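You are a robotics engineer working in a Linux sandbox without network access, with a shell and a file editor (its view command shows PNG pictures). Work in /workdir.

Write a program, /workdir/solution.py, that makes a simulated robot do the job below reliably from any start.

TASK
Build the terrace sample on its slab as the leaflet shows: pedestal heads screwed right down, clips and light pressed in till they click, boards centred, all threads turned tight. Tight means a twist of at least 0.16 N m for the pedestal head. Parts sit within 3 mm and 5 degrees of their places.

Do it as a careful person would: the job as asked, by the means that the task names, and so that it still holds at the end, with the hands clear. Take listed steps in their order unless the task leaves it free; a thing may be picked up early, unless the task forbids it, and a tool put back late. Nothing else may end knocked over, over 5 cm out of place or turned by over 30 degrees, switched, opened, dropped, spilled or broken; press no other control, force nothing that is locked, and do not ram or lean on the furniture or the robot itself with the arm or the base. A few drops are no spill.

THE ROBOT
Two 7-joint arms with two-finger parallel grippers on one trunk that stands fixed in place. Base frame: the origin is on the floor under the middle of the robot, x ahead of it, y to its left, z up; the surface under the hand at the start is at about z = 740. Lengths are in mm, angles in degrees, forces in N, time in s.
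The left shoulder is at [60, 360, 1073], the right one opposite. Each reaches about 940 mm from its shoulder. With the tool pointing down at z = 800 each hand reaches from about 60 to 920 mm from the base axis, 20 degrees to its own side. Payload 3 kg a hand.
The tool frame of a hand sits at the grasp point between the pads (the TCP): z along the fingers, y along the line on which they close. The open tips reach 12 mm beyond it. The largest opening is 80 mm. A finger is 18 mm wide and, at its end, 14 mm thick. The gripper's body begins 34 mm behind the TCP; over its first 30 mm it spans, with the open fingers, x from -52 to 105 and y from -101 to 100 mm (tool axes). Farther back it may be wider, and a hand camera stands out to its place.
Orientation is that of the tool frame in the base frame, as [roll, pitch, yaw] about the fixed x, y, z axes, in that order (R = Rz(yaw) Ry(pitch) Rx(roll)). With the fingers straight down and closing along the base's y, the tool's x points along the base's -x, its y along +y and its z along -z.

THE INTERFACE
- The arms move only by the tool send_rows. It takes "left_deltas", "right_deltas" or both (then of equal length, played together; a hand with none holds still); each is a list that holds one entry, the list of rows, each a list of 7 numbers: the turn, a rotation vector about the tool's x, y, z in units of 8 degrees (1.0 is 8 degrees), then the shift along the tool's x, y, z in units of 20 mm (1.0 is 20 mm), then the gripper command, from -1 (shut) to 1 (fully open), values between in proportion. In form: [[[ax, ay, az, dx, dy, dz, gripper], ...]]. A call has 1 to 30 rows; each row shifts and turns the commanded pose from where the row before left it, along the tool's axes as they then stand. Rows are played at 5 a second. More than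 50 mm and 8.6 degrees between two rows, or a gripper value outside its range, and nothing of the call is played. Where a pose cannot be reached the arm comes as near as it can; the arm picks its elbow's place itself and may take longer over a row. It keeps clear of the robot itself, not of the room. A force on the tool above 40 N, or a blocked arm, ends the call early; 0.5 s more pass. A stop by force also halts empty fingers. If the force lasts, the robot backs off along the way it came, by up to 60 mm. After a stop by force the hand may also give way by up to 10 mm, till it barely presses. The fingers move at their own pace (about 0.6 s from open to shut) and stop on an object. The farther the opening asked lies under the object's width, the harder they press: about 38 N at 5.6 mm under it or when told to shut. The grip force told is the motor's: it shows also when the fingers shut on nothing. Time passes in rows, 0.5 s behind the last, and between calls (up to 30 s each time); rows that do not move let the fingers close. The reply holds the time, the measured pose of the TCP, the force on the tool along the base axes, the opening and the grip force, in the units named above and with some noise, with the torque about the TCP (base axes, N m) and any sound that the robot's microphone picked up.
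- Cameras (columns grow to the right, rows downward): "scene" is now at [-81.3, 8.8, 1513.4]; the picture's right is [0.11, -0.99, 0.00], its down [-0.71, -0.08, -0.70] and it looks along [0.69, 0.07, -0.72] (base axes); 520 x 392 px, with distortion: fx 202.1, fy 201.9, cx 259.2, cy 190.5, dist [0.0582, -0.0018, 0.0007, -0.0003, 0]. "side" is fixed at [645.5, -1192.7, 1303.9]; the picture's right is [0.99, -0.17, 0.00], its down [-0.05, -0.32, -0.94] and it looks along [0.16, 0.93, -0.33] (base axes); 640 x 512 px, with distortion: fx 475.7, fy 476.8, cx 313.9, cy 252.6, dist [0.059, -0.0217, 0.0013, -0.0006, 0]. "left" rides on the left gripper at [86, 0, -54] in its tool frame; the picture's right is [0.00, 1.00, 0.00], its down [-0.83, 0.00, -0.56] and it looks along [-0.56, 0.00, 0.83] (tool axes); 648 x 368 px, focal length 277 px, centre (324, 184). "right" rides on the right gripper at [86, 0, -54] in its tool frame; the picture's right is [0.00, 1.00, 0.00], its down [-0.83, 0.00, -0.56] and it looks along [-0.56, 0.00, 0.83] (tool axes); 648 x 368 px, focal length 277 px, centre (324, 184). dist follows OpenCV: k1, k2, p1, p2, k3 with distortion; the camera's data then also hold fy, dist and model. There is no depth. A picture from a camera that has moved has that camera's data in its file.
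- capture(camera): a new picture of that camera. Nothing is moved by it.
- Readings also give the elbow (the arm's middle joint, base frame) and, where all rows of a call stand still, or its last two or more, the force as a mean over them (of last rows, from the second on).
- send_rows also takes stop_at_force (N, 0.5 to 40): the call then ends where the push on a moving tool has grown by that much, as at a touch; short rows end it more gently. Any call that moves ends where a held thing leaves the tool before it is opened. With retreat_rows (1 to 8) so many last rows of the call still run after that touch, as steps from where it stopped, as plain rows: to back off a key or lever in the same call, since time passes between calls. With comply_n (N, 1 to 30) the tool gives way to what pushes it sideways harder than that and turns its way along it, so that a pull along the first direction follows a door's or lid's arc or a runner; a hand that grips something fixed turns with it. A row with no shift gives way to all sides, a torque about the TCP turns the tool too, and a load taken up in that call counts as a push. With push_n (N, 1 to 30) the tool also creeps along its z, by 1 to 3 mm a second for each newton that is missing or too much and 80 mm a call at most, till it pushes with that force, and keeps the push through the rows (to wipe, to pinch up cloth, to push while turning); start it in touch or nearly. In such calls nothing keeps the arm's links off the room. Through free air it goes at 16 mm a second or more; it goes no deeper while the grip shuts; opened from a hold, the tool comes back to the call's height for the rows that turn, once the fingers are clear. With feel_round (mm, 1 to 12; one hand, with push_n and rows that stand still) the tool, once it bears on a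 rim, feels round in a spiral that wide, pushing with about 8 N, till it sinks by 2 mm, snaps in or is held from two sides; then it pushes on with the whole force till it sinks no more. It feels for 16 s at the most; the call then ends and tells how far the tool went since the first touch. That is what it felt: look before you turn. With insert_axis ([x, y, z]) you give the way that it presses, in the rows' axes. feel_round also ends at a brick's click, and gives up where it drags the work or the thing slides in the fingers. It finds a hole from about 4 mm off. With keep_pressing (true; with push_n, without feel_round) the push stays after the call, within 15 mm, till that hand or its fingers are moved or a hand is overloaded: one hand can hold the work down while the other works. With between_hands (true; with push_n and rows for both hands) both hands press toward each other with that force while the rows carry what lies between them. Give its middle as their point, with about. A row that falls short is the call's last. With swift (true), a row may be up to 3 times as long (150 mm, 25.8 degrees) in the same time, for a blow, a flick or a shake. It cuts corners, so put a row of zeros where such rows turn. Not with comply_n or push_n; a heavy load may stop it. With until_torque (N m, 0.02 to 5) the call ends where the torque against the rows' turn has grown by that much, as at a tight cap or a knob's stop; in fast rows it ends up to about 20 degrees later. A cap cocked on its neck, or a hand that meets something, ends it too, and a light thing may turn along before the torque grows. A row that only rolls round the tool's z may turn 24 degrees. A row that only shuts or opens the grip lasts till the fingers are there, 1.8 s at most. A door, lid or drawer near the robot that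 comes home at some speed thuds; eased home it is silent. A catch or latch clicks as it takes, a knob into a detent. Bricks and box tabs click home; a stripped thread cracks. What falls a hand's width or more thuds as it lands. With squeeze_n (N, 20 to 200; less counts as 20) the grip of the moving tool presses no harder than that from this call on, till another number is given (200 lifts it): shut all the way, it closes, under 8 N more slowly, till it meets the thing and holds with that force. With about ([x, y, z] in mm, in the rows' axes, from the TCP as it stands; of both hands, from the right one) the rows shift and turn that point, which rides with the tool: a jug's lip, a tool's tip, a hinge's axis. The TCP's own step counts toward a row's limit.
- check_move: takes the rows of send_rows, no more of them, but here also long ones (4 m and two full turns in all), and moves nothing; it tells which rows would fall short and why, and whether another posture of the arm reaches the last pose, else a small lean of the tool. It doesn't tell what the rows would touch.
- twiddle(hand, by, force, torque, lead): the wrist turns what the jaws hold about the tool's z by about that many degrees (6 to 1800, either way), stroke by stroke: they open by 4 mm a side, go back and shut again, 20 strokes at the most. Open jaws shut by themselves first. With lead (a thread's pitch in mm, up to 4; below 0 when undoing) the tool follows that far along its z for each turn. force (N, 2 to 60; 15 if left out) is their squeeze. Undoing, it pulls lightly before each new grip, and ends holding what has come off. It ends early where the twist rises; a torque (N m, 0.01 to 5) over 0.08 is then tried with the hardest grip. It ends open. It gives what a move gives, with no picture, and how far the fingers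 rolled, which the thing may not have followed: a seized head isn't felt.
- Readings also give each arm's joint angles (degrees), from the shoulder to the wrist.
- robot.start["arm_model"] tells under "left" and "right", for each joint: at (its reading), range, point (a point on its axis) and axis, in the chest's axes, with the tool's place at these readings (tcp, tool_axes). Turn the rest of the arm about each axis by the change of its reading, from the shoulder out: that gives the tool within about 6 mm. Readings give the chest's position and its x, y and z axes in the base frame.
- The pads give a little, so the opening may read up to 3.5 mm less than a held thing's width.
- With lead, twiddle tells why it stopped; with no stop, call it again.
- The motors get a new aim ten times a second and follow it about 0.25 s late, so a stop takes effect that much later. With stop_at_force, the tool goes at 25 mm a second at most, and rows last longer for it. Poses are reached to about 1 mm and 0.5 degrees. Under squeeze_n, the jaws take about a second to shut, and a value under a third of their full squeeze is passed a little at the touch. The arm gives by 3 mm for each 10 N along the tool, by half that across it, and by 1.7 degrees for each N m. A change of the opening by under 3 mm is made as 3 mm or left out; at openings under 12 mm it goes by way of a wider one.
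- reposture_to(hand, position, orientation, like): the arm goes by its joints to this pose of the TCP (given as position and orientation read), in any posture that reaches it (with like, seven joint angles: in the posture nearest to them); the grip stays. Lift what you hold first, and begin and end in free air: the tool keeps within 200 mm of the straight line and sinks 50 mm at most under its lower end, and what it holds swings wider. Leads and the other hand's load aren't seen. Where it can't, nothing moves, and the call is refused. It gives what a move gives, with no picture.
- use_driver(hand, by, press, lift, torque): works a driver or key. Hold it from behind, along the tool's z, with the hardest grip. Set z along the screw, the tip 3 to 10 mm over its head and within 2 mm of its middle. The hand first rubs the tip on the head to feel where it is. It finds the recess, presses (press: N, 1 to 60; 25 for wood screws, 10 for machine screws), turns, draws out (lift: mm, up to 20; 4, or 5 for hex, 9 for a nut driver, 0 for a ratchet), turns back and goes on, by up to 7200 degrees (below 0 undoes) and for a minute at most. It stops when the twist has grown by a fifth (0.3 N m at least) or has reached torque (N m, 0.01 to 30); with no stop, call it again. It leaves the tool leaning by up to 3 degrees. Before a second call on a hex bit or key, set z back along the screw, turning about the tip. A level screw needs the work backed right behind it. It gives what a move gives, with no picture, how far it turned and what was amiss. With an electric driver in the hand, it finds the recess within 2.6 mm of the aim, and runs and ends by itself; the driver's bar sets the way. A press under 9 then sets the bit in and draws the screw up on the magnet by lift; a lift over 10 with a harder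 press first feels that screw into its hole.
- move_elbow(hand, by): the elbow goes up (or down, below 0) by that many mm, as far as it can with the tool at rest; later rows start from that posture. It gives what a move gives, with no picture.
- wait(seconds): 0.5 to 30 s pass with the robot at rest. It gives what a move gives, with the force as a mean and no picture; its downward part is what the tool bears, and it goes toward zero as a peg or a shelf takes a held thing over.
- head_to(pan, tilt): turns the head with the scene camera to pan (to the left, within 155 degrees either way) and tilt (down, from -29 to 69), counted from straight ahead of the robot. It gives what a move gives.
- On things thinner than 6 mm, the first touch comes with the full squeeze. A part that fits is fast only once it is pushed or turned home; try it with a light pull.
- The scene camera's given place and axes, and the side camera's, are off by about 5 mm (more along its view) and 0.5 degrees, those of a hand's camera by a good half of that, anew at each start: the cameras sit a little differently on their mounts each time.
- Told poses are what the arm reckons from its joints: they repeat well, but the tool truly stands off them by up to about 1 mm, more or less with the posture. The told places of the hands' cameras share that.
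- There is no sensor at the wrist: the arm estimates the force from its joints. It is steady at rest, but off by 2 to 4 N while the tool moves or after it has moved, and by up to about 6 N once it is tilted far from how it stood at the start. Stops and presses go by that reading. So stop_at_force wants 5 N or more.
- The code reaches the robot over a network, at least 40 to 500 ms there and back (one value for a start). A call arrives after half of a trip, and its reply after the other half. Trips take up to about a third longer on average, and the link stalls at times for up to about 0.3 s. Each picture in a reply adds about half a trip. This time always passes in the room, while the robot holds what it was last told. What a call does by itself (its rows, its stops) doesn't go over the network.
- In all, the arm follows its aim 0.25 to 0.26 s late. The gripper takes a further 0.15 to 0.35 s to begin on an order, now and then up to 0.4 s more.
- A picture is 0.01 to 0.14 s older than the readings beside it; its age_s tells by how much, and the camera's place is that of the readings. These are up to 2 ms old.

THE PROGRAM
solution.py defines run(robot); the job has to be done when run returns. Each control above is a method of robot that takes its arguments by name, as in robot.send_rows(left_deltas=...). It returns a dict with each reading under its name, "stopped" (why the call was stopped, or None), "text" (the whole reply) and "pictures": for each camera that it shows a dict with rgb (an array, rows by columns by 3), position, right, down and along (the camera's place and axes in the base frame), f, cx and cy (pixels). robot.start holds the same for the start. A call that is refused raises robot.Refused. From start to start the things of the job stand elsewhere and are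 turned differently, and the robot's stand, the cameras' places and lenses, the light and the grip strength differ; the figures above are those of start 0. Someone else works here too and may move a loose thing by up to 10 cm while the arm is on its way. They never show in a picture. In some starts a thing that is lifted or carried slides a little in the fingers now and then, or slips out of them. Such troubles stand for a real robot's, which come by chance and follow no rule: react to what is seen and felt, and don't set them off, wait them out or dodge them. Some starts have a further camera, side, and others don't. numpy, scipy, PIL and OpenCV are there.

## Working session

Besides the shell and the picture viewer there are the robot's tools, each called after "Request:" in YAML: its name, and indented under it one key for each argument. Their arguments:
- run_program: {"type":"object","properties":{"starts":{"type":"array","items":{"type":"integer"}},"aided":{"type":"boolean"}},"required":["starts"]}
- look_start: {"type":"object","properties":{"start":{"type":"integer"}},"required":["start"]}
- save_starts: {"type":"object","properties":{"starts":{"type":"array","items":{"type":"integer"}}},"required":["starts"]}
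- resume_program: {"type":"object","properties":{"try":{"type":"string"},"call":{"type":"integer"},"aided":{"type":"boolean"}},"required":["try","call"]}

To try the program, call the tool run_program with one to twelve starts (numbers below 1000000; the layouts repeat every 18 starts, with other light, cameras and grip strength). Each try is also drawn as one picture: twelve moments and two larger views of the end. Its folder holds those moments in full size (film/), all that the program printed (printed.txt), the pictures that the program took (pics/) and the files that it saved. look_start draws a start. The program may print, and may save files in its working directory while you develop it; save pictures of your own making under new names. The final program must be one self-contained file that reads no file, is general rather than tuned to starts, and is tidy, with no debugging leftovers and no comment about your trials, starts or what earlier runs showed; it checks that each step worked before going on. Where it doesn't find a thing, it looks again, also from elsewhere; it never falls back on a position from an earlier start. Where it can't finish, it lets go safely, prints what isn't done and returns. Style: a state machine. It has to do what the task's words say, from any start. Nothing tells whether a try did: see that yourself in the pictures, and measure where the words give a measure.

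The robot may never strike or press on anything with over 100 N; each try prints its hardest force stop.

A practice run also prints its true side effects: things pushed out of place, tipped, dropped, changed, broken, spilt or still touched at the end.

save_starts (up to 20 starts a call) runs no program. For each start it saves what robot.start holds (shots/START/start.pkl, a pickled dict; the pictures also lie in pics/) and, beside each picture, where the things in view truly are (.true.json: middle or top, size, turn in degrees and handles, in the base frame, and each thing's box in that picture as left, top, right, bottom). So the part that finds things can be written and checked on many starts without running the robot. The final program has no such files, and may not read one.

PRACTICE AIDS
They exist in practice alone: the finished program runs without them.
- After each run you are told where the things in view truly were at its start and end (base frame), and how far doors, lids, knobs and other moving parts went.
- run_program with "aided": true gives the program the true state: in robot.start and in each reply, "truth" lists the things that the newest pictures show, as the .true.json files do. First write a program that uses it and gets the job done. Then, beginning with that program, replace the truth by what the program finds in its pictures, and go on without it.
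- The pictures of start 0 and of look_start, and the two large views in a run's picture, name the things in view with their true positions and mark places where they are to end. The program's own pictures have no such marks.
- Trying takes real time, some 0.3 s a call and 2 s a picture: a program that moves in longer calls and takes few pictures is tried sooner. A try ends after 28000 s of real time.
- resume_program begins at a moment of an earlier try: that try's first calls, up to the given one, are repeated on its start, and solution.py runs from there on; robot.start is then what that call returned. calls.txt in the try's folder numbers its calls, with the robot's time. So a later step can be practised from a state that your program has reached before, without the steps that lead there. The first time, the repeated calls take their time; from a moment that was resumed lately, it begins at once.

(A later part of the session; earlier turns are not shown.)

```bash
cd /workdir; sed -n 1,420p dev/p6_job.py
```

```text
# ---------------------------------------------------------------- the job

HOVER = 70.0            # how high over its place a part is held for a last look
CLEARANCE = 22.0        # between a travelling hand or its load and the things under it
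HELD_FAST = 16.0        # N: a part that takes more to lift is caught on something
PRESS_LIMIT = 33.0      # N
PITCH, STROKE = 4.0, 250.0
TIGHT = 0.45            # N m: well over what is asked, as the reading is noisy
CENTRED = 1.3           # mm
SETBACKS = 6            # how often one step may go wrong


class State(Enum):
    FIND_SLAB = auto()
    CALIBRATE = auto()
    SURVEY = auto()
    DRAW_SLAB = auto()
    CHOOSE = auto()
    SEARCH = auto()
    DRAG = auto()
    SIGHT = auto()
    GRASP = auto()
    CARRY = auto()
    LOWER = auto()
    PRESS = auto()
    RELEASE = auto()
    SCREW = auto()
    PUSH = auto()
    CHECK = auto()
    CENTRE = auto()
    RETURN_SLAB = auto()
    RECOVER = auto()
    GIVE_UP = auto()
    PARK = auto()
    DONE = auto()


class Job:
    """The state machine. Each state is the method of its name, which returns the next state or raises Trouble."""

    def __init__(self, robot):
        self.link = Link(robot)
        self.arms = [Arm(self.link, side) for side in ("left", "right")]
        self.world = World()
        self.seats = leaflet_steps()
        self.stage = State.FIND_SLAB    # where to go on after a setback
        self.seat = self.plan = None    # the seat being filled, and how
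        self.slab_home = None
        self.vacated = []               # (kind, place) of the parts taken so far
        self.failed = []                # (part, hold) of the grasps that went wrong
        self.setbacks = []
        self.shot = None                # the newest picture

    def run(self):
        state = State.FIND_SLAB
        while state is not State.DONE:
            state = self.step(state)

    def step(self, state):
        try:
            return getattr(self, state.name.lower())()
        except Trouble as trouble:
            print(f"{state.name}: {trouble}")
            if state in (State.GIVE_UP, State.PARK):
                return State.PARK if state is State.GIVE_UP else State.DONE
            self.setbacks.append((self.stage, self.seat))
            return State.RECOVER if self.setbacks.count(self.setbacks[-1]) <= SETBACKS else State.GIVE_UP

    # ------------------------------------------------------------ moves and looks that several states share

    def parking(self, arm):
        return pose((450, 480 * arm.sign, 1000), DOWN)

    def travel(self, arm, goal, rest=0):
        """Bring a hand to a pose, over everything that lies between."""
        ceiling = self.world.ceiling(arm.aim[:3, 3], goal[:3, 3]) + CLEARANCE
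        load = arm.load.local if arm.load else None
        ends = []
        for tool in (arm.aim, goal):
            lowest = lowest_point(tool, arm.opening)
            if arm.load:
                lowest = min(lowest, apply(tool @ load, arm.load.kind.skin)[:, 2].min())
            ends.append(shift(z=max(0.0, ceiling - lowest)) @ tool)
        arm.move(*ends, goal, rest=rest)

    def make_room_for(self, arm):
        for other in self.arms:
            if other is not arm and norm((other.aim - self.parking(other))[:3, 3]) > 10:
                self.travel(other, self.parking(other))

    def look(self, arm, point, distance, axes=None):
        self.make_room_for(arm)
        self.travel(arm, arm.view(point, distance, arm.facing(point) if axes is None else axes), rest=2)
        self.shot = arm.shoot()
        return self.shot

    def nearer_arm(self, point):
        return min(self.arms, key=lambda arm: norm(point - arm.shoulder))

    def overviews(self):
        """Pictures of the table, from several places and in several turns."""
        for x, y, distance, yaw in ((730, -270, 370, 90), (730, 370, 370, -90), (690, 40, 330, 30), (600, -230, 250, 0),
                                    (840, -290, 280, 60), (840, 380, 280, -60), (690, -470, 330, 0), (690, 90, 300, -100)):
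            point = np.array([x, y, self.world.table])
            yield self.look(self.nearer_arm(point), point, distance, turn("z", yaw) @ DOWN)

    def find_slab_again(self, arm):
        """Bring the slab's pose up to date from the newest picture, or else from a wider view."""
        if not self.world.track(self.shot) and not self.world.track(self.look(arm, self.world.slab.middle, 330)):
            raise Trouble("the slab can't be made out")

    def place_of(self, seat):
        return (seat.on.part if seat.on else self.world.slab).pose @ seat.local

    @property
    def goal(self):
        return self.place_of(self.seat) if self.plan.resting_place is None else self.plan.resting_place

    # ------------------------------------------------------------ getting ready

    def find_slab(self):
        first = [arm.shoot(self.link.robot.start["pictures"][arm.side]) for arm in self.arms]
        for shot in itertools.chain(first, self.overviews()):
            for place in spot(shot, SLAB, TABLE_Z)[:2]:
                result = fit([shot], Part(SLAB, place), [], (8, 8, 0.5, 0, 0, 3))
                if result.good and result.count > 60:
                    self.world.slab = Part(SLAB, result.pose)
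                    self.world.parts = [self.world.slab]
                    return State.CALIBRATE
        raise Trouble("the slab isn't to be seen")

    def calibrate(self):
        """Find how each camera truly sits on its hand, from three views of the slab."""
        slab = self.world.slab
        for arm, height_slack in zip(self.arms, (0.6, 0.3)):
            arm.mount = np.eye(4)
            shots = [self.look(arm, slab.middle, distance, arm.facing(slab.at, yaw * arm.sign, lean))
                     for yaw, lean, distance in ((60, 10, 230), (0, 15, 300), (-60, 0, 220))]
            result = fit(shots, slab, [], (8, 8, height_slack, 0, 0, 2), 12, mount_slack=(3, 3, 4, 0.6, 0.6, 0.6))
            if result.share < 0.65:
                raise Trouble("the views of the slab don't agree")
            slab.pose, arm.mount = result.pose, result.mount
        self.world.table, self.slab_home = slab.at[2], slab.pose
        return State.SURVEY

    def survey(self):
        self.stage = State.SURVEY
        for shot in itertools.islice(self.overviews(), 2):
            self.world.scan(shot, *LOOSE_KINDS)
        return State.DRAW_SLAB

    def studs_in_reach(self, slab_place, spare):
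        hold = HEAD.holds[0].tool(HEAD.opening)
        points = [(slab_place @ seat.local @ hold)[:3, 3] for seat in self.seats if seat.kind is HEAD]
        return all(max(arm.spare_reach(pose(point, arm.facing(point))) for arm in self.arms) > spare for point in points)

    def together(self, way, rows, **options):
        """Shift both hands alike. Tells whether the move was stopped."""
        deltas = {f"{arm.side}_deltas": arm.rows([pose(np.multiply(way, row / rows)) @ arm.aim for row in range(1, rows + 1)])
                  for arm in self.arms}
        stopped = self.link.send(**deltas, **options)
        if stopped:
            for arm in self.arms:
                arm.aim = arm.pose
        return bool(stopped)

    def draw_slab(self):
        """Draw the slab nearer by its two front pedestals, till an upright hand reaches every stud."""
        self.stage, slab = State.DRAW_SLAB, self.world.slab
        if self.studs_in_reach(slab.pose, 4):
            return State.CHOOSE
        pull = next((mm for mm in range(10, 130, 5) if self.studs_in_reach(shift(-mm) @ slab.pose, 10)), 130)
        for arm in self.arms:
            over = slab.pose @ flat(-88, 80 * arm.sign, 90, -90 * arm.sign) @ pose(axes=DOWN)
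            arm.opening = 58
            self.travel(arm, shift(y=120 * arm.sign, z=30) @ over)
            arm.move(over, rest=1)
        if self.together((0, 0, -47), 8, stop_at_force=TOUCH + 3):
            raise Trouble("a finger met a pedestal")
        for arm in self.arms:
            arm.opening = 0
        self.together((0, 0, 0), 4, squeeze_n=200)
        held = all(abs(arm.width - 41.5) < 4 for arm in self.arms)
        if held:
            self.together((-pull, 0, 0), pull // 5)
            slab.pose = shift(-pull) @ slab.pose
        for arm in self.arms:
            arm.opening = 58
        self.together((0, 0, 0), 4)
        self.together((0, 0, 60), 3)
        self.look(self.arms[1], slab.middle, 260)
        self.find_slab_again(self.arms[1])
        if not self.studs_in_reach(slab.pose, 4):
            raise Trouble("the slab didn't follow")
        return State.CHOOSE

    # ------------------------------------------------------------ fetching a part

    def choose(self):
        """Pick the next seat, and the part, hand and hold for it."""
        self.stage, self.plan = State.CHOOSE, None
        self.seat = next((seat for seat in self.seats if seat.part is None), None)
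        if self.seat is None:
            return State.CENTRE
        parts, goal = self.world.loose(self.seat.kind), self.place_of(self.seat)
        if not parts:
            return State.SEARCH
        self.plan = best_plan(self.world, self.arms, parts, goal, self.failed)
        if self.plan is None and self.seat.kind is not JOIST:
            self.plan = self.relay_plan(parts, goal)
        return State.SIGHT if self.plan else State.DRAG

    def resting_places(self, kind):
        """Free places where a part can be put down: on the slab's middle, or where its like was taken from."""
        places = [self.world.slab.pose @ shift(z=SLAB_TOP)] if kind in (HEAD, PAD) else []
        places += [place for taken, place in self.vacated if taken is kind]
        points = self.world.obstacles()
        return [place for place in places if not Part(kind, place).covers(points[points[:, 2] > place[2, 3] + 3], 4).any()]

    def relay_plan(self, parts, goal):
        """Where no hand reaches both a part and its seat: a plan to put it down where the other hand can take it."""
        kind = self.seat.kind
        for place in self.resting_places(kind):
            if best_plan(self.world, self.arms, [Part(kind, place)], goal):
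                plan = best_plan(self.world, self.arms, parts, place, self.failed)
                if plan:
                    plan.resting_place = place
                    return plan
        return None

    def search(self):
        world, kind = self.world, self.seat.kind
        for shot in self.overviews():
            world.review(shot, world.loose(*LOOSE_KINDS))
            world.scan(shot, *self.missing_kinds())
            if world.loose(kind):
                return State.CHOOSE
        raise Trouble(f"no {kind.name} is to be seen")

    def missing_kinds(self):
        """The kinds of which fewer parts are known than the sample takes."""
        needed = [HOLDER] + [seat.kind for seat in self.seats]
        return [kind for kind in LOOSE_KINDS if sum(part.kind is kind for part in self.world.parts) < needed.count(kind)]

    def find_again(self, arm, part, axes=None):
        """Look closely at a loose part and its neighbours."""
        world, kind = self.world, part.kind
        if axes is None and kind.period:
            axes = min((part.pose[:3, :3] @ turn("z", angle) @ DOWN for angle in kind.turns),
                       key=lambda axes: abs(arm.swing(pose(part.at, axes))))
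        shot = self.look(arm, part.middle, viewing_distance(kind), axes)
        near = [other for other in world.loose(*LOOSE_KINDS) if other is not part and norm(other.at - part.at) < 150]
        world.review(shot, near)
        result = world.refit(shot, part, 12)
        part.pose = result.pose
        if not result.good:
            world.parts.remove(part)
        elif kind in (BOARD, DRILLED):
            part.kind = world.board_kind(shot, part)
        world.scan(shot, *self.missing_kinds())
        if not result.good or part.kind is not kind:
            raise Trouble(f"the {kind.name} isn't where it was")

    def way_out(self, arm, part):
        """Where to shift a part so that it can be grasped: the first way that is enough, or else toward the arm."""
        place = part.pose
        ways = [-turn("z", arm.bearing(part.at) + angle)[:, 0] for angle in (0, 180, 45, -45, 135, -135, 90, -90)]
        for way in ways:
            part.pose = pose(10 * way) @ place
            plan = best_plan(self.world, self.arms, [part], self.place_of(self.seat))
            part.pose = place
            if plan:
                return 22 * way
        return 34 * ways[0]

    def drag(self):
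        """Shift a part that can't be grasped where it lies, with the shut fingertips on its top."""
        world = self.world
        part = min(world.loose(self.seat.kind), key=lambda part: norm(part.at - self.nearer_arm(part.at).shoulder))
        arm = self.nearer_arm(part.at)
        self.find_again(arm, part)
        before, way = part.at, self.way_out(arm, part)
        for ahead in (-7, 0, 7):
            top = pose(before + ahead * unit(way) + part.kind.size[2] * UP)
            plan = best_plan(world, [arm], [Part(TOUCH_POINT, top)], pose(way) @ top)
            if plan:
                break
        else:
            raise Trouble(f"the {part.kind.name} is out of reach")
        arm.opening = 0
        self.travel(arm, shift(z=13) @ plan.tool)
        if arm.move(shift(z=-10) @ plan.tool, step=2, stop_at_force=TOUCH):
            arm.move(shift(z=-9) @ arm.aim, pose(way - 9 * UP) @ arm.aim, step=4)
        arm.move(shift(z=30) @ arm.aim, step=10)
        part.pose = pose(way / 2) @ part.pose
        self.find_again(arm, part)
        if norm(part.at - before) < 4:
            raise Trouble(f"the {part.kind.name} didn't follow the fingers")
        return State.CHOOSE

    def sight(self):
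        """See from close by where the part lies now, and settle on the hold."""
        plan, kind = self.plan, self.plan.part.kind
        plan.arm.opening = kind.opening
        self.find_again(plan.arm, plan.part, plan.tool[:3, :3])
        better = best_plan(self.world, [plan.arm], [plan.part], self.goal, self.failed)
        if better is None:
            raise Trouble(f"the fingers have no room at the {kind.name}")
        plan.hold, plan.turn = better.hold, better.turn
        return State.GRASP

    def grasp(self):
        plan, arm, part = self.plan, self.plan.arm, self.plan.part
        self.failed.append((part, plan.hold))
        tool, way = plan.tool, part.kind.size[2] - plan.hold.tips + 10
        if arm.approach(tool @ shift(z=-way), tool, step=5) and norm(arm.pose[:3, 3] - tool[:3, 3]) > 2:
            raise Trouble(f"a finger met something beside the {part.kind.name}")
        arm.grip(0)
        if abs(arm.width - part.kind.width) > 3.5:
            raise Trouble(f"the jaws didn't close on the {part.kind.name}")
        self.failed.pop()
        self.vacated.append((part.kind, part.pose))
        part.pose = part.pose @ spin("z", plan.turn)
        part.pass_to(arm)
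        part.local = shift(y=-apply(part.local, (0, 0, plan.hold.tips + 7))[1]) @ part.local
        arm.load = part
        if arm.move(shift(z=20) @ arm.aim, step=5, stop_at_force=HELD_FAST):
            raise Trouble(f"the {part.kind.name} is caught")
        return State.CARRY

    # ------------------------------------------------------------ putting it in its place

    def home_tool(self):
        """The tool's pose with its load at the goal, and how far over that the fingers have to stay."""
        arm, part = self.plan.arm, self.plan.part
        on_part = inverse(part.local)
        cost, angle, rise = best_turn(self.world, arm, part.kind, self.goal, on_part, self.world.obstacles(),
                                      {0, part.kind.drop}, leeway=5)
        if cost == math.inf:
            raise Trouble(f"the {arm.side} hand has no room at the {part.kind.name}'s place")
        self.plan.turn = angle
        return self.goal @ spin("z", angle) @ on_part, rise

    def carry(self):
        """Bring the part over its place, and see both of them in one picture."""
        world, arm, part = self.world, self.plan.arm, self.plan.part
        tool, _ = self.home_tool()
        aside = np.zeros(3)
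        if part.kind.period:
            across = self.goal[:3, 1]
            aside = 80 * across * np.sign(across @ (arm.shoulder - self.goal[:3, 3]))
        self.travel(arm, pose(aside + HOVER * UP) @ tool, rest=2)
        self.shot = arm.shoot()
        part.pose = world.fit_in_hand(self.shot, part)
        if self.plan.resting_place is None:
            self.find_slab_again(arm)
            if self.seat.on:
                world.refine(self.shot, self.seat.on.part)
        return State.LOWER

    def lower(self):
        """Let the part down till it bears. If it has stood on a rim before, try a little to each side as well."""
        arm, kind = self.plan.arm, self.plan.part.kind
        tool, rise = self.home_tool()
        seated = self.plan.resting_place is None
        self.link.snaps = 0
        arm.move(shift(z=kind.entry + 35) @ tool, step=30)
        for x, y in ((0, 0), (2, 0), (-2, 0), (0, 2), (0, -2))[:5 if self.plan.setbacks else 1]:
            aimed = pose(tool[:3, :3] @ (x, y, 0) * (1, 1, 0)) @ tool
            arm.approach(shift(z=kind.entry + 8) @ aimed, shift(z=rise - 3) @ aimed, step=3)
            if self.link.snaps or arm.pose[2, 3] - tool[2, 3] < seated * kind.rest + rise + 2:
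                return State.PRESS if kind.clicks and seated else State.RELEASE
            if arm.move(shift(z=kind.entry + 14) @ aimed, step=5, stop_at_force=HELD_FAST):
                break
        raise Trouble(f"the {kind.name} doesn't go into its place")

    def press_down(self, arm):
        """Press till a click. Under load the hand drifts away from its shoulder, so it is steered against that."""
        inward = -turn("z", arm.bearing(arm.pose[:3, 3]))[:, 0]
        for _ in range(12):
            force = arm.read("force") - arm.free_force
            if self.link.snaps or force[2] > PRESS_LIMIT:
                break
            arm.move(pose(2.5 * (0.15 * inward - UP) + 0.08 * force * (1, 1, 0)) @ arm.aim)
        arm.move(arm.pose, step=8)

    def press(self):
        self.press_down(self.plan.arm)
        self.plan.fast = self.link.snaps > 0
        return State.RELEASE

    def release(self):
        arm, part = self.plan.arm, self.plan.part
        seated = self.plan.resting_place is None
        arm.load = None
        part.pass_to(self.world.slab if seated else None)
        arm.grip(part.kind.opening)
        if seated and part.kind is HEAD:
            return State.SCREW
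        part.pose = self.goal @ spin("z", self.plan.turn)
        arm.move(arm.aim @ shift(z=-35), step=18)
        return State.CHECK if seated else State.CHOOSE

    def screw(self):
        """Turn the head down stroke by stroke, with a grip so light that it slips before the slab would turn."""
        arm, head = self.plan.arm, self.plan.part
        lowest = (self.goal @ HEAD.holds[0].tool(HEAD.opening))[:3, 3]
        height = max(0.0, head.at[2] - self.goal[2, 3])
        upright = pose(lowest + height * UP, turn("z", arm.angles(arm.aim)[0]) @ DOWN)
        arm.opening = HEAD.opening
        if norm((upright - arm.aim)[:3, 3]) > 15:
            self.travel(arm, shift(z=60) @ upright)
            if arm.approach(shift(z=45) @ upright, upright, step=5):
                raise Trouble("a finger met the head")
        arm.move(upright)
        first_yaw = arm.middle_yaw(lowest) + STROKE / 2
        for _ in range(9):
            arm.roll(arm.angles(arm.aim)[0] - first_yaw)
```

```bash
cd /workdir; sed -n 420,620p dev/p6_job.py; cat dev/build.py; cat dev/ed.py; cat dev/lg.sh dev/l2.sh
```

```text
            arm.roll(arm.angles(arm.aim)[0] - first_yaw)
            arm.grip(0, squeeze=20)
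            if abs(arm.width - HEAD.width) > 3.5:
                raise Trouble("the jaws didn't close on the head")
            stopped = arm.roll(STROKE, min(height, PITCH * STROKE / 360), until_torque=TIGHT)
            self.plan.fast = stopped and first_yaw - arm.angles(arm.pose)[0] < 30
            height = max(0.0, arm.aim[2, 3] - lowest[2])
            arm.grip(HEAD.opening)
            if self.plan.fast:
                head.pose = self.goal
                arm.move(shift(z=55) @ arm.aim, step=18)
                return State.CHECK
        raise Trouble("the head doesn't get tight")

    def push(self):
        """Press home, with the shut fingertips, a part that sits in its hole but wasn't heard to click."""
        arm, part = self.plan.arm, self.plan.part
        top = Part(TOUCH_POINT, pose(self.goal[:3, 3] + part.kind.size[2] * UP))
        plan = best_plan(self.world, [arm], [top], top.pose)
        if plan is None:
            raise Trouble(f"the {part.kind.name} is out of reach")
        arm.opening, self.link.snaps = 0, 0
        self.travel(arm, shift(z=35) @ plan.tool)
        if arm.approach(shift(z=15) @ plan.tool, shift(z=-8) @ plan.tool, step=3):
            self.press_down(arm)
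            self.plan.fast = True
        arm.move(shift(z=35) @ arm.aim, step=18)
        arm.opening, part.pose = part.kind.opening, self.goal
        return State.CHECK

    def check(self):
        """See that the part sits where it belongs; if it doesn't seem to, look from another side as well."""
        world, arm, part = self.world, self.plan.arm, self.plan.part
        kind, place = part.kind, self.goal @ spin("z", self.plan.turn)
        for aside in (0, 50):
            axes = arm.aim[:3, :3] if kind.period and not aside else arm.facing(place[:3, 3], aside * arm.sign)
            self.look(arm, apply(place, (0, 0, kind.size[2] / 2)), viewing_distance(kind), axes)
            self.find_slab_again(arm)
            place = self.goal @ spin("z", self.plan.turn)
            result = world.find_over(self.shot, part, place)
            miss = misplacement(kind, place, result.pose)
            if result.good and norm(miss) < 2.3:
                break
        part.pose = result.pose
        if not result.good:
            world.parts.remove(part)
            part.bearer = None
            raise Trouble(f"the {kind.name} isn't at its place")
        if norm(miss[:2]) < 2.5 and (kind is HEAD or kind.clicks) and (miss[2] > 4 or not self.plan.fast):
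            self.setbacks.append((self.stage, self.seat))
            if self.setbacks.count(self.setbacks[-1]) > SETBACKS:
                raise Trouble(f"the {kind.name} doesn't go home")
            return State.SCREW if kind is HEAD else State.PUSH
        if norm(miss) > 2.3 and not self.plan.fast:
            part.pass_to(None)
            raise Trouble(f"the {kind.name} doesn't sit in its place")
        part.pose, self.seat.part = place @ shift((inverse(place) @ result.pose)[0, 3] - miss[0]), part
        world.refine(self.shot, part)
        if kind in (BOARD, DRILLED):
            self.centre_board(self.seat)
        return State.CHOOSE

    def centre_board(self, seat):
        """Push a board along its clips till both ends stand out alike."""
        world, board = self.world, seat.part
        for attempt in range(4):
            result = fit([self.shot], board, world.parts, (5, 1, 0.3, 0, 0, 0.7), 10, riders=self.riders(seat))
            if not result.good:
                raise Trouble(f"the {board.kind.name} can't be made out")
            self.shift_with_riders(seat, result.pose)
            place = self.place_of(seat)
            off = (inverse(place) @ board.pose)[0, 3]
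            if abs(off) < CENTRED:
                return
            outward = place[:3, 0] * np.sign(off)
            end = place[:3, 3] + outward * (BOARD.size[0] + 9 - 0.4 * attempt) + 20 * UP
            arm = self.nearer_arm(end)
            tool = pose(end, turn("z", heading(outward) + 180) @ DOWN)
            self.make_room_for(arm)
            arm.opening = 0
            beside = pose(outward * (abs(off) + 6)) @ tool
            self.travel(arm, shift(z=25) @ beside)
            if arm.move(beside, step=5, stop_at_force=TOUCH):
                raise Trouble(f"a finger met the {board.kind.name}")
            arm.move(tool, step=1.5, rest=1)
            arm.move(beside, shift(z=40) @ beside, step=15)
            self.shift_with_riders(seat, pose(-abs(off) * outward) @ board.pose)
            arm.opening = BOARD.opening
            self.look(arm, board.middle, viewing_distance(BOARD), tool[:3, :3])
            self.find_slab_again(arm)
        raise Trouble(f"the {board.kind.name} isn't centred")

    def riders(self, seat):
        return [other.part for other in self.seats if other.on is seat and other.part]

    def shift_with_riders(self, seat, place):
        change = place @ inverse(seat.part.pose)
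        for part in (seat.part, *self.riders(seat)):
            part.pose = change @ part.pose

    # ------------------------------------------------------------ finishing

    def centre(self):
        """A last look at the boards, which pressing in the light may have shifted."""
        self.stage = State.CENTRE
        slab = self.world.slab
        arm = self.nearer_arm(slab.at)
        self.look(arm, slab.at + 105 * UP, 290, slab.pose[:3, :3] @ turn("z", -90 * arm.sign) @ DOWN)
        self.find_slab_again(arm)
        for seat in self.seats:
            if seat.kind in (BOARD, DRILLED):
                self.centre_board(seat)
        return State.RETURN_SLAB

    def return_slab(self):
        """Push the slab back to about where it stood."""
        self.stage, slab = State.RETURN_SLAB, self.world.slab
        way = (inverse(slab.pose) @ self.slab_home)[0, 3]
        if way < 30:
            return State.PARK
        arm = self.nearer_arm(slab.at)
        self.make_room_for(arm)
        behind = slab.pose @ pose((-SLAB.size[0] - 17, 0, 17), turn("y", -12) @ DOWN)
        arm.opening = 80
        self.travel(arm, slab.pose @ shift(-25, 0, 35) @ inverse(slab.pose) @ behind)
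        if arm.move(behind, step=5, stop_at_force=TOUCH):
            raise Trouble("a finger met the slab")
        ahead = slab.pose[:3, 0]
        arm.move(pose((way - 5) * ahead) @ behind, step=4)
        arm.move(pose(-25 * ahead + 15 * UP) @ arm.aim, step=15)
        slab.pose = pose((way - 15) * ahead) @ slab.pose
        self.look(arm, slab.middle, 330)
        self.find_slab_again(arm)
        if norm(slab.at - self.slab_home[:3, 3]) > 35:
            raise Trouble("the slab didn't go back")
        return State.PARK

    def recover(self):
        """Get the hands free after a setback, and take up the step again."""
        for arm in self.arms:
            arm.aim = arm.pose
            if arm.holds_load:
                if not arm.move(shift(z=30) @ arm.aim, step=5, stop_at_force=HELD_FAST):
                    self.plan.setbacks += 1
                    if self.plan.setbacks == 2:
                        self.plan.resting_place = self.vacated[-1][1]
                        self.failed.append((arm.load, self.plan.hold))
                    return State.CARRY
                if norm(arm.load.at - self.goal[:3, 3]) < 15:
                    return State.RELEASE
                arm.load.pass_to(None)
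            elif arm.load:
                self.world.parts.remove(arm.load)
            arm.load = None
            if arm.width > 5 and arm.opening < arm.width - 2:
                arm.grip(min(80, arm.width + 10))
            if arm.aim[2, 3] < self.world.table + 170:
                arm.move(arm.aim @ shift(z=-50), step=15)
        unchecked = self.plan and self.plan.part.bearer is self.world.slab and self.seat.part is None
        return State.CHECK if unchecked else self.stage

    def give_up(self):
        """Tell what is left undone, and bring what is held back over the place that it came from."""
        left = [seat.kind.name for seat in self.seats if seat.part is None]
        print("Not done:", ", ".join(left) or {State.CENTRE: "centring the boards"}.get(self.stage, "putting the slab back"))
        for arm in self.arms:
            arm.aim = arm.pose
            if arm.holds_load and not arm.move(shift(z=30) @ arm.aim, step=5, stop_at_force=HELD_FAST):
                self.plan.resting_place = self.vacated[-1][1]
                self.travel(arm, shift(z=25) @ self.home_tool()[0])
        return State.PARK

    def park(self):
        """Set down what is still held, and take the hands away."""
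        for arm in self.arms:
            if arm.holds_load:
                arm.move(shift(z=self.world.table - 3 - arm.load.skin[:, 2].min()) @ arm.aim, step=4, stop_at_force=TOUCH)
            arm.load = None
            if arm.opening < arm.width - 2:
                arm.grip(min(80, arm.width + 10))
            self.travel(arm, self.parking(arm))
        return State.DONE


def viewing_distance(kind):
    return 260 if kind.period else 155


def run(robot):
    Job(robot).run()
import sys, glob, pickle, zlib, base64
# build.py final | dev [STOP expression] | resume RUN CALL STATE [STOP expression]
src = ''.join(open(f).read() for f in sorted(glob.glob('/workdir/dev/p[0-9]_*.py')))
mode = sys.argv[1]; out = '/workdir/solution.py'
if mode != 'final':
    resume = None; rest = sys.argv[2:]
    if mode == 'resume':
        saves = pickle.load(open(f'/workdir/runs/{rest[0]}/saves.pkl', 'rb')); key = int(rest[1]), rest[2]
        resume = base64.b64encode(zlib.compress(pickle.dumps((*key, saves[key])))).decode(); rest = rest[3:]
    src += open('/workdir/dev/w_log.py').read() + f'\nRESUME = {resume!r}\nSTOP = lambda job, state: {rest[0] if rest else False}\n'
    if mode == 'mock': out = '/workdir/tmp/mock_solution.py'
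open(out, 'w').write(src); print(out, len(src.splitlines()), 'lines')
def sub(f, old, new, count=1):
    s=open(f).read(); assert s.count(old)>=1, (f, old); open(f,'w').write(s.replace(old,new,count))
def between(f, a, b, new):
    s=open(f).read(); i=s.index(a); j=s.index(b,i); open(f,'w').write(s[:i]+new+s[j:])
G,P,V,A,W,J=[f'/workdir/dev/{n}.py' for n in('p1_geometry','p2_parts','p3_vision','p4_arms','p5_world','p6_job')]
#!/bin/bash
# lg.sh RUN [context]: log lines around troubles
sed -E 's/ cpu[0-9.]+//; s/\| slab.*//; s/Hold\(tips=//; s/roll=//; s/pitch=//; s/, cost=[0-9.]+//; s/  +/ /g; s/stopped in row/row/; s/the commanded pose.*//' /workdir/runs/$1/log.txt | grep -E -B${2:-2} -A${3:-1} '^([A-Z]| !|Trace)' | grep -v "RECOVER>" | cut -c1-170
#!/bin/bash
# l2.sh RUN from to [fits]
awk -v a=$2 -v b=$3 -v f=${4:-0} '/^  [0-9]/{p=($1>=a&&$1<=b)} p&&(f||!/ fit /)&&!/^[A-Z]/{print}' /workdir/runs/$1/log2.txt | sed -E 's/  +/ /g; s/stopped in row/row/; s/\([a-z]+ hand\): the force on the tool changed.*/TOUCH/; s/; the commanded pose.*//' | cut -c1-170
```

```bash
cd /workdir; cat dev/p3_vision.py; ls runs | tail -20
```

```text
# ---------------------------------------------------------------- seeing

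CAMERA = np.array([86.0, 0.0, -54.0])       # a hand camera's place and line of sight in the tool frame
SIGHT = np.array([-0.5613, 0.0, 0.8277])

# For each colour: the mix of red, green and blue that drops across its outline, and the least drop that counts.
CONTRAST = {"dark": ((-1 / 3, -1 / 3, -1 / 3), 0.10), "strip": ((-1 / 3, -1 / 3, -1 / 3), 0.08),
            "hole": ((1 / 3, 1 / 3, 1 / 3), 0.06), "lens": ((1 / 3, 1 / 3, 1 / 3), 0.08),
            "red": ((0.93, -1.07, -0.07), 0.08), "blue": ((-0.57, -0.57, 0.93), 0.10), "yellow": ((0, 1, -1), 0.15),
            "green": ((-1, 1, 0), 0.07), "wood": ((0.9, -0.1, -1.1), 0.05), "tan": ((1, 0, -1), 0.08),
            "steel": ((-1, 0, 1), 0.06)}
# Red less green and green less blue, over the brightness.
HUES = {"grey": (0, 0), "red": (0.85, 0.1), "blue": (-0.33, -0.7), "yellow": (0.18, 0.68), "green": (-0.35, 0.03),
        "wood": (0.27, 0.19), "tan": (0.15, 0.26)}


class Shot:
    """A picture from a hand's camera, scaled so that the table is white."""

    def __init__(self, picture, mount=np.eye(4)):
        rgb = picture["rgb"].astype(np.float32)
        light = rgb.mean(2)
        grey = np.ptp(rgb, axis=2) < 0.28 * light
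        grey &= light >= np.median(light[grey])
        self.rgb = rgb / np.median(rgb[grey], axis=0)
        axes = np.column_stack([picture["right"], picture["down"], picture["along"]])
        self.told = pose(picture["position"], Rotation.from_matrix(axes).as_matrix())
        self.camera = self.told @ mount
        self.focus, self.centre = picture["f"], np.array([picture["cx"], picture["cy"]]) - 0.5
        self.fingers = []       # the hand's own fingers, which hide things
        self.contrasts = {}

    def pixels(self, points):
        """Where points given in the camera's frame appear."""
        return self.centre + self.focus * points[..., :2] / np.maximum(points[..., 2:], 1.0)

    def contrast(self, colour):
        if colour not in self.contrasts:
            self.contrasts[colour] = self.rgb @ np.float32(CONTRAST[colour][0])
        return self.contrasts[colour]

    def mask(self, colour):
        """How much each pixel looks like that colour, from 0 to 1."""
        rgb = cv2.GaussianBlur(self.rgb, (0, 0), 0.7)
        light = rgb.mean(2)
        hue = -np.diff(rgb, axis=2) / (light[..., None] + 0.1)
        nearest = np.argmin([((hue - centre) ** 2).sum(2) for centre in HUES.values()], axis=0)
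        named = {name: nearest == index for index, name in enumerate(HUES)}
        if colour == "strip":
            around = cv2.morphologyEx(light, cv2.MORPH_CLOSE, np.ones((11, 11)))
            return np.float32(np.clip((0.86 - light / (around + 0.05)) / 0.25, 0, 1) * named["grey"])
        if colour == "lens":
            around = cv2.morphologyEx(light, cv2.MORPH_OPEN, np.ones((41, 41)))
            return np.float32((light > 1.2 * around) & (light > 0.75) & named["grey"])
        if colour == "dark":
            return np.float32(np.clip((0.68 - light) / 0.2, 0, 1) * named["grey"])
        return np.float32(named[colour])


def spot(shot, kind, level):
    """Likely poses of parts of a kind that lie flat at that height, the likeliest first."""
    grain, corner, size = 2.0, np.array([380.0, -660.0]), (350, 660)
    marks = [solid for solid in kind.solids if solid.mark]
    ground = np.stack(np.meshgrid(*(corner[k] + grain * np.arange(size[k]) for k in (0, 1)), indexing="ij"), -1)
    half = int(max(np.linalg.norm(solid.points[:, :2], axis=1).max() for solid in marks) / grain) + 6

    def draw(canvas, points, value):
        cv2.fillConvexPoly(canvas, cv2.convexHull(np.int32(16 * points[:, ::-1])), value, shift=4)

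    plans = {}
    for solid in marks:
        if solid.colour not in plans:
            heights = np.full((*size, 1), level + solid.top)
            where = np.float32(shot.pixels(apply(inverse(shot.camera), np.dstack([ground, heights]))))
            plans[solid.colour] = cv2.remap(shot.mask(solid.colour), where[..., 0], where[..., 1], cv2.INTER_LINEAR)
    yaws = np.arange(-kind.period / 2, kind.period / 2, 3.0) if kind.period else [0.0]
    best, best_yaw = np.zeros(size, np.float32), np.zeros(size)
    for yaw in yaws:
        score = 0
        for colour, plan in plans.items():
            inside = np.zeros((2 * half + 1, 2 * half + 1), np.float32)
            for solid in marks:
                if solid.colour == colour:
                    draw(inside, (solid.points @ turn("z", yaw).T)[:, :2] / grain + half, 1)
            around = cv2.dilate(inside, np.ones((9, 9))) - inside
            score += cv2.filter2D(plan, -1, inside / inside.sum() - 0.6 * around / around.sum()) / len(plans)
        best_yaw[score > best] = yaw
        best = np.maximum(best, score)
    found = []
    while best.max() > 0.35 and len(found) < 14:
        index = np.unravel_index(best.argmax(), size)
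        found.append(flat(*ground[index], level, best_yaw[index]))
        draw(best, (apply(found[-1], 1.3 * np.vstack([m.points for m in marks]))[:, :2] - corner) / grain, 0)
    return found


def outline(shot, points):
    """Evenly spaced points on the outline of a convex piece (camera frame), with their pixels and outward normals."""
    pixels = shot.pixels(points)
    hull = cv2.convexHull(np.float32(pixels), returnPoints=False)[:, 0]
    hull = np.append(hull, hull[0])
    sides = np.diff(pixels[hull], axis=0)
    lengths = np.linalg.norm(sides, axis=1) + 1e-9
    ends = np.append(0, np.cumsum(lengths))
    steps = np.linspace(0, ends[-1], int(np.clip(ends[-1] / 3.5, 12, 1200)), endpoint=False)
    side = np.searchsorted(ends, steps, "right") - 1
    share = ((steps - ends[side]) / lengths[side])[:, None]
    first, second = points[hull[side]], points[hull[side + 1]]
    share = share * first[:, 2:] / (share * first[:, 2:] + (1 - share) * second[:, 2:])
    samples = first + share * (second - first)
    return samples, shot.pixels(samples), sides[side, ::-1] * (1, -1) / lengths[side, None]


def visible_outlines(shot, camera, sought, others):
    """The outlines of the sought parts that nothing hides, as (colour, points in the base frame, pixels, normals)."""
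    pieces = []
    for index, (solids, place) in enumerate(sought + others + shot.fingers):
        eye = apply(inverse(place), camera[:3, 3])[2]
        pieces += [(place[2, 3] + abs(eye) - abs(eye - solid.top), apply(place, solid.points), solid.colour,
                    index < len(sought)) for solid in solids]
    pieces = [piece[1:] for piece in sorted(pieces, key=lambda piece: piece[0])]
    height, width = shot.rgb.shape[:2]
    front = np.full((height, width), -1, np.int16)
    drawn, to_camera = [], inverse(camera)
    for index, (points, colour, wanted) in enumerate(pieces):
        points = apply(to_camera, points)
        points = points[points[:, 2] > 20]
        if len(points) > 3:
            cv2.fillConvexPoly(front, cv2.convexHull(np.int32(16 * shot.pixels(points))), index, shift=4)
            if wanted and colour:
                drawn.append((index, colour, points))
    colours = np.array([colour or "" for _, colour, _ in pieces] + [""])
    for index, colour, points in drawn:
        samples, pixels, normals = outline(shot, points)
        keep = ((pixels > 5) & (pixels < (width - 6, height - 6))).all(1)
        samples, pixels, normals = samples[keep], pixels[keep], normals[keep]
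        inside, outside = (front[tuple(np.rint(pixels + step * normals).astype(int).T[::-1])] for step in (-1, 3))
        keep = (inside == index) & (outside < index) & (colours[outside] != colour)
        if keep.any():
            yield colour, apply(camera, samples[keep]), pixels[keep], normals[keep]


def find_edges(shot, colour, pixels, normals, reach):
    """The offsets along the normals to the strongest nearby edge of that colour, and where there is one."""
    image = shot.contrast(colour)
    steps = np.arange(-reach - 2, reach + 2.01, 0.5)
    profile = 0
    for aside in (-1, 0, 1):
        where = np.float32((pixels + aside * normals[:, ::-1] * (-1, 1))[:, None] + steps[:, None] * normals[:, None])
        profile += cv2.remap(image, where[..., 0], where[..., 1], cv2.INTER_LINEAR, borderMode=cv2.BORDER_REPLICATE) / 3
    smooth = (profile[:, :-2] + profile[:, 1:-1] + profile[:, 2:]) / 3
    drop = smooth[:, :-4] - smooth[:, 4:]
    if colour in ("hole", "lens"):
        drop = abs(drop)
    before, here, after, steps = drop[:, :-2], drop[:, 1:-1], drop[:, 2:], steps[4:-4]
    peaks = here * (here >= before) * (here > after)
    best = np.arange(len(pixels)), np.argmax(peaks * np.exp(-0.5 * (steps / (reach + 1)) ** 2), axis=1)
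    bend = np.minimum(before[best] - 2 * here[best] + after[best], -1e-6)
    return steps[best[1]] + 0.25 * (before[best] - after[best]) / bend, peaks[best] > CONTRAST[colour][1]


def match_outlines(shot, camera, sought, others, reach):
    """The visible outline points, the edge pixels found for them, their normals, and which of them have an edge."""
    rows = [np.zeros((0, 8))]
    for colour, points, pixels, normals in visible_outlines(shot, camera, sought, others):
        offsets, seen = find_edges(shot, colour, pixels, normals, max(2, round(reach)))
        rows.append(np.column_stack([points, pixels + (offsets * seen)[:, None] * normals, normals, seen]))
    points, edges, normals, seen = np.hsplit(np.vstack(rows), (3, 5, 7))
    return points, edges, normals, seen[:, 0] > 0


@dataclass
class Fit:
    pose: np.ndarray
    mount: np.ndarray           # the correction found for the camera's place
    expected: int               # how many outline points should show
    count: int = 0              # how many of them lie on an edge
    lengthwise: float = 0.0     # the share on an edge among those that fix the part along its length

    @property
    def share(self):
        return self.count / max(self.expected, 1)

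    @property
    def score(self):
        return self.share + self.lengthwise

    @property
    def good(self):
        return self.share > 0.5 and self.lengthwise > 0.35 and self.count >= 10


def fit(shots, part, others, slack, reach=10, riders=(), mount_slack=(0,) * 6):
    """Move a part, with what rides on it, till its outlines lie on the pictures' edges.

    slack: how far it may be off along and about its own axes. mount_slack: the same for the camera on its hand.
    """
    start = part.pose
    members = [(member.kind.solids, inverse(start) @ member.pose) for member in (part, *riders)]
    others = [(other.kind.solids, other.pose) for other in others if other is not part and other not in riders]
    slack = np.array([*slack, *mount_slack], float)
    free = np.eye(12)[slack > 0] * slack
    x = np.zeros(12)

    def misses(x):
        """How far each outline point lies from its edge, along the normal and along the outline."""
        gaps = np.vstack([shot.pixels(apply(inverse(shot.camera @ twist(x[6:])) @ start @ twist(x[:6]), points)) - edges
                          for shot, points, edges in matches])
        return (gaps * normals).sum(1), (gaps * normals[:, ::-1] * (-1, 1)).sum(1)

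    for reach in (reach, 0.6 * reach, 0.35 * reach, 2, 2):
        place, matches, normals, seen = start @ twist(x[:6]), [], [], []
        sought = [(solids, place @ local) for solids, local in members]
        for shot in shots:
            points, edges, outward, found = match_outlines(shot, shot.camera @ twist(x[6:]), sought, others, reach)
            matches.append((shot, apply(inverse(place), points), edges))
            normals.append(outward)
            seen.append(found)
        normals, seen = np.vstack(normals), np.concatenate(seen)
        if seen.sum() < 6:
            return Fit(start, np.eye(4), len(seen))
        for _ in range(2):
            miss = misses(x)[0]
            slopes = np.column_stack([(misses(x + 1e-3 * step)[0] - miss) * 1e3 for step in free])
            weighted = slopes.T * seen * 150 / (seen.sum() + 50) / (1 + (miss / max(0.5, reach / 4)) ** 2)
            pull = x[slack > 0] / slack[slack > 0]
            x = x - np.linalg.solve(weighted @ slopes + np.eye(len(free)), weighted @ miss + pull) @ free
    on_edge = seen & (abs(misses(x)[0]) < 1.2)
    across, along = np.subtract(misses(x + np.eye(12)[0]), misses(x)) ** 2
    fixing = across / (across + along + 1e-9) > 0.3
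    return Fit(start @ twist(x[:6]), twist(x[6:]), len(seen), int(on_edge.sum()), (on_edge & fixing).sum() / max(fixing.sum(), 4))
007_start0
008_start0
008_start4
008_start6
009_start0
009_start4
009_start6
010_start1
010_start13
010_start4
011_start1
011_start13
011_start2
011_start3
012_start14
012_start16
012_start4
012_start5
012_start7
012_start8
```

```bash
cd /workdir; for r in 012_start7 012_start8 012_start14; do echo "=== $r"; dev/lg.sh $r 2 1; done
```

```text
=== 012_start7
[224] t437 CHOOSE>SIGHT seat5 right pad [ 696.4 -296.8 740.8] 1.5, 0, 0) turn 60 cost 2 
[224] t444 SIGHT>GRASP pad [ 696.3 -297. 740.7] err [ 0.3 -0. 0.7] tilt 0.0/0
GRASP: the jaws didn't close on the pad
[227] t449 GRASP>RECOVER w0.0
--
[233] t461 GRASP>CARRY w38.9
[237] t464 CARRY>LOWER pad [761.3 -13.8 873.2] err [ 1.3 1.1 -0.8] tilt 1.1/0 inhand [-1.4 -0.1 15. ] [ 0.2 -0.8 0.1] 
LOWER: the pad doesn't go into its place
[239] t472 LOWER>RECOVER off [-0.4 -0.1 43. ] F[ 1.2 -0.6 0.2]
--
[270] t519 GRASP>CARRY w38.5
[274] t523 CARRY>LOWER pad [586.9 6.5 875.2] err [1. 0.5 0.2] tilt 0.2/0 inhand [-0.6 -0.4 17. ] [ 0.2 -0.4 0.2] 
LOWER: the pad doesn't go into its place
[276] t530 LOWER>RECOVER off [ 0.5 -1.5 41.6] F[2.3 0.5 0.6]
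--
[463] t803 GRASP>CARRY w57.8
[468] t806 CARRY>LOWER board [667.5 77. 904.9] err [-0.5 -1. -0.7] dyaw -0.0 tilt 0.2/0 inhand [-0.4 0.3 20.8] [0. 0.1 0. ] 
LOWER: the board doesn't go into its place
[470] t813 LOWER>RECOVER off [-1.4 -0.8 26.7] F[ 0.5 -0.3 -3.2]
--
[486] t836 GRASP>CARRY w57.8
[490] t840 CARRY>LOWER board [538.4 94.2 905.2] err [ 0.4 -0.8 -0.4] dyaw -0.1 tilt 0.2/0 inhand [ 0.4 0.4 19.7] [ 0. 0.2 -0.2] 
LOWER: the board doesn't go into its place
[492] t846 LOWER>RECOVER off [ 0.3 0.9 26.8] F[ 1. 0.1 -2.2]
[497] t849 CARRY>LOWER board [539.6 93.4 905.6] err [-0.4 -1.7 -1. ] dyaw 0.3 tilt 1.0/1 inhand [ 0.4 0.6 19.6] [ 0.1 1.2 -0.1] 
LOWER: the board doesn't go into its place
[499] t874 LOWER>RECOVER off [-1.8 0.9 25.3] F[ 0.2 0. -2.1]
--
[525] t894 GRASP>CARRY w57.6
[529] t898 CARRY>LOWER board [539.5 93.5 904.6] err [-0.5 -1.5 -1. ] dyaw -0.3 tilt 0.2/0 inhand [ 0.4 0.2 26.6] [ 0.3 -0.1 -0.2] 
LOWER: the board doesn't go into its place
[531] t904 LOWER>RECOVER off [ 0.3 -0.3 26.8] F[ 0.2 0. -2.3]
[536] t907 CARRY>LOWER board [539. 93.9 905.5] err [-0. -1.3 -1.1] dyaw 0.3 tilt 1.2/1 inhand [ 0.4 -0. 27.1] [ 0.3 1. -0.2] 
LOWER: the board doesn't go into its place
[538] t932 LOWER>RECOVER off [-1.9 -0.6 26.5] F[ 1.3 0.8 -2.8]
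--
[564] t954 GRASP>CARRY w57.8
[568] t957 CARRY>LOWER board [539. 94. 904.4] err [-0. -1. -0.2] dyaw -0.3 tilt 0.1/0 inhand [ 0.4 0.3 20.3] [0. 0.3 0.2] 
LOWER: the board doesn't go into its place
[570] t965 LOWER>RECOVER off [ 0. 0.4 26.3] F[ 0.5 0.1 -1.8]
--
[640] t1057 CHOOSE>CENTRE
[640] t1080 CENTRE>RETURN_SLAB 
 ! 654 ['row 8 (left hand): the force on the tool passed its limit at 40 N (the readings are from after the ']
RETURN_SLAB: the left arm was stopped: row 8 (left hand): the force on the tool passed its limit at 40 N (the readings are from after the stop); 
[650] t1092 RETURN_SLAB>RECOVER
=== 012_start8
[156] t321 GRASP>CARRY w49.5
[160] t324 CARRY>LOWER head [586.2 3.4 850.6] err [-0.4 -0.2 2.7] tilt 2.2/0 inhand [ 0.8 0.1 21.8] [ 0. -2. -0.3] 
LOWER: the head doesn't go into its place
[162] t329 LOWER>RECOVER off [-0.7 0.9 29.9] F[ 0.2 1.7 -2. ]
--
[312] t588 GRASP>CARRY w16.8
[317] t591 CARRY>LOWER clip [756.7 146.9 904.6] err [192.7 270.8 152.6] tilt 0.9/0 inhand [ 0.2 0. 13.8] [-0.1 1. -0.4] 
LOWER: the clip doesn't go into its place
[319] t596 LOWER>RECOVER off [ 1.6 -1. 22.4] F[-1.4 0.4 -4. ]
--
[340] t621 GRASP>CARRY w16.8
[344] t624 CARRY>LOWER clip [687.8 154.2 905.5] err [-0.1 0.1 0.5] tilt 1.2/0 inhand [ 0.2 -0.3 14.1] [-0.3 0.8 0.1] 
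LOWER: the clip doesn't go into its place
[346] t630 LOWER>RECOVER off [ 0.3 -0.9 21.9] F[ 0.9 0.4 -4. ]
--
[470] t797 GRASP>CARRY w57.7
[474] t801 CARRY>LOWER board [535.5 87.6 905.6] err [ 0.5 -0.4 0. ] dyaw 0.2 tilt 0.1/0 inhand [ 0.1 0.1 19.5] [-0.1 0.5 0.3] 
LOWER: the board doesn't go into its place
[476] t807 LOWER>RECOVER off [ 0. -1.1 26. ] F[-0.4 -1.2 -3.7]
=== 012_start14
[408] t721 GRASP>CARRY w16.9
[412] t724 CARRY>LOWER clip [615. -21.1 903.9] err [ -10.1 -158.1 68.9] tilt 0.4/0 inhand [ 0.3 -0.2 12.3] [-0. 0.6 0.1] 
LOWER: the clip doesn't go into its place
[414] t729 LOWER>RECOVER off [ 0.3 1.4 22.6] F[-0.8 2.4 -0.3]
--
[432] t744 CHOOSE>SIGHT seat16 left board [578.5 395.9 740. ] 8, 0.0, 0.0) turn 0 cost 29 
[432] t752 SIGHT>GRASP board [577.8 395.6 739.8] err [-0.2 -0.4 0.2] dyaw 0.5 tilt 0.0/0
GRASP: a finger met something beside the board
[435] t755 GRASP>RECOVER w63.9
--
[438] t757 CHOOSE>SIGHT seat16 left board [653.6 340.7 739.9] 8, 0.0, 0.0) turn 0 cost 29 
[438] t759 SIGHT>GRASP board [653. 340.6 739.8] err [-0. -0.4 0.2] dyaw -0.2 tilt 0.0/0
GRASP: a finger met something beside the board
[440] t763 GRASP>RECOVER w63.9
--
[443] t764 CHOOSE>SIGHT seat16 left board [577.6 395.9 739.7] 13, 0.0, 0.0) turn 0 cost 46 
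[443] t766 SIGHT>GRASP board [577.9 395.7 739.6] err [-0.1 -0.3 -0. ] dyaw 0.6 tilt 0.0/0
GRASP: a finger met something beside the board
[445] t770 GRASP>RECOVER w63.7
--
[448] t772 CHOOSE>SIGHT seat16 left board [653.7 340.7 739.7] 13, 0.0, 0.0) turn 0 cost 47 
[448] t774 SIGHT>GRASP board [653.2 340.8 739.6] err [ 0.2 -0.2 0. ] dyaw -0.2 tilt 0.0/0
GRASP: a finger met something beside the board
[450] t777 GRASP>RECOVER w63.9
--
[453] t779 CHOOSE>SIGHT seat16 left board [577.7 395.9 739.4] 8, 0, 12) turn 0 cost 73 
[453] t781 SIGHT>GRASP board [577.8 395.7 739.4] err [-0.2 -0.3 -0.2] dyaw -0.4 tilt 0.0/0
GRASP: a finger met something beside the board
[455] t784 GRASP>RECOVER w63.9
--
[458] t786 CHOOSE>SIGHT seat16 left board [653.6 340.6 739.5] 8, 0.0, 0.0) turn 0 cost 74 
[458] t788 SIGHT>GRASP board [653.1 340.9 739.5] err [ 0.1 -0.1 -0.1] dyaw -0.2 tilt 0.0/0
GRASP: a finger met something beside the board
[460] t792 GRASP>RECOVER w63.9
--
[465] t802 GRASP>CARRY w57.8
[469] t805 CARRY>LOWER board [673. 52.7 903.7] err [-0. -0.4 -0.9] dyaw -0.3 tilt 0.3/0 inhand [ 0.1 -0.3 19. ] [ 0. 0.1 -0.1] 
LOWER: the board doesn't go into its place
[471] t811 LOWER>GIVE_UP off [ 1. -0.5 27.2] F[ 1.4 0.7 -4.1]
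Not done: board, board, drilled board, light
[475] t819 GIVE_UP>PARK
```

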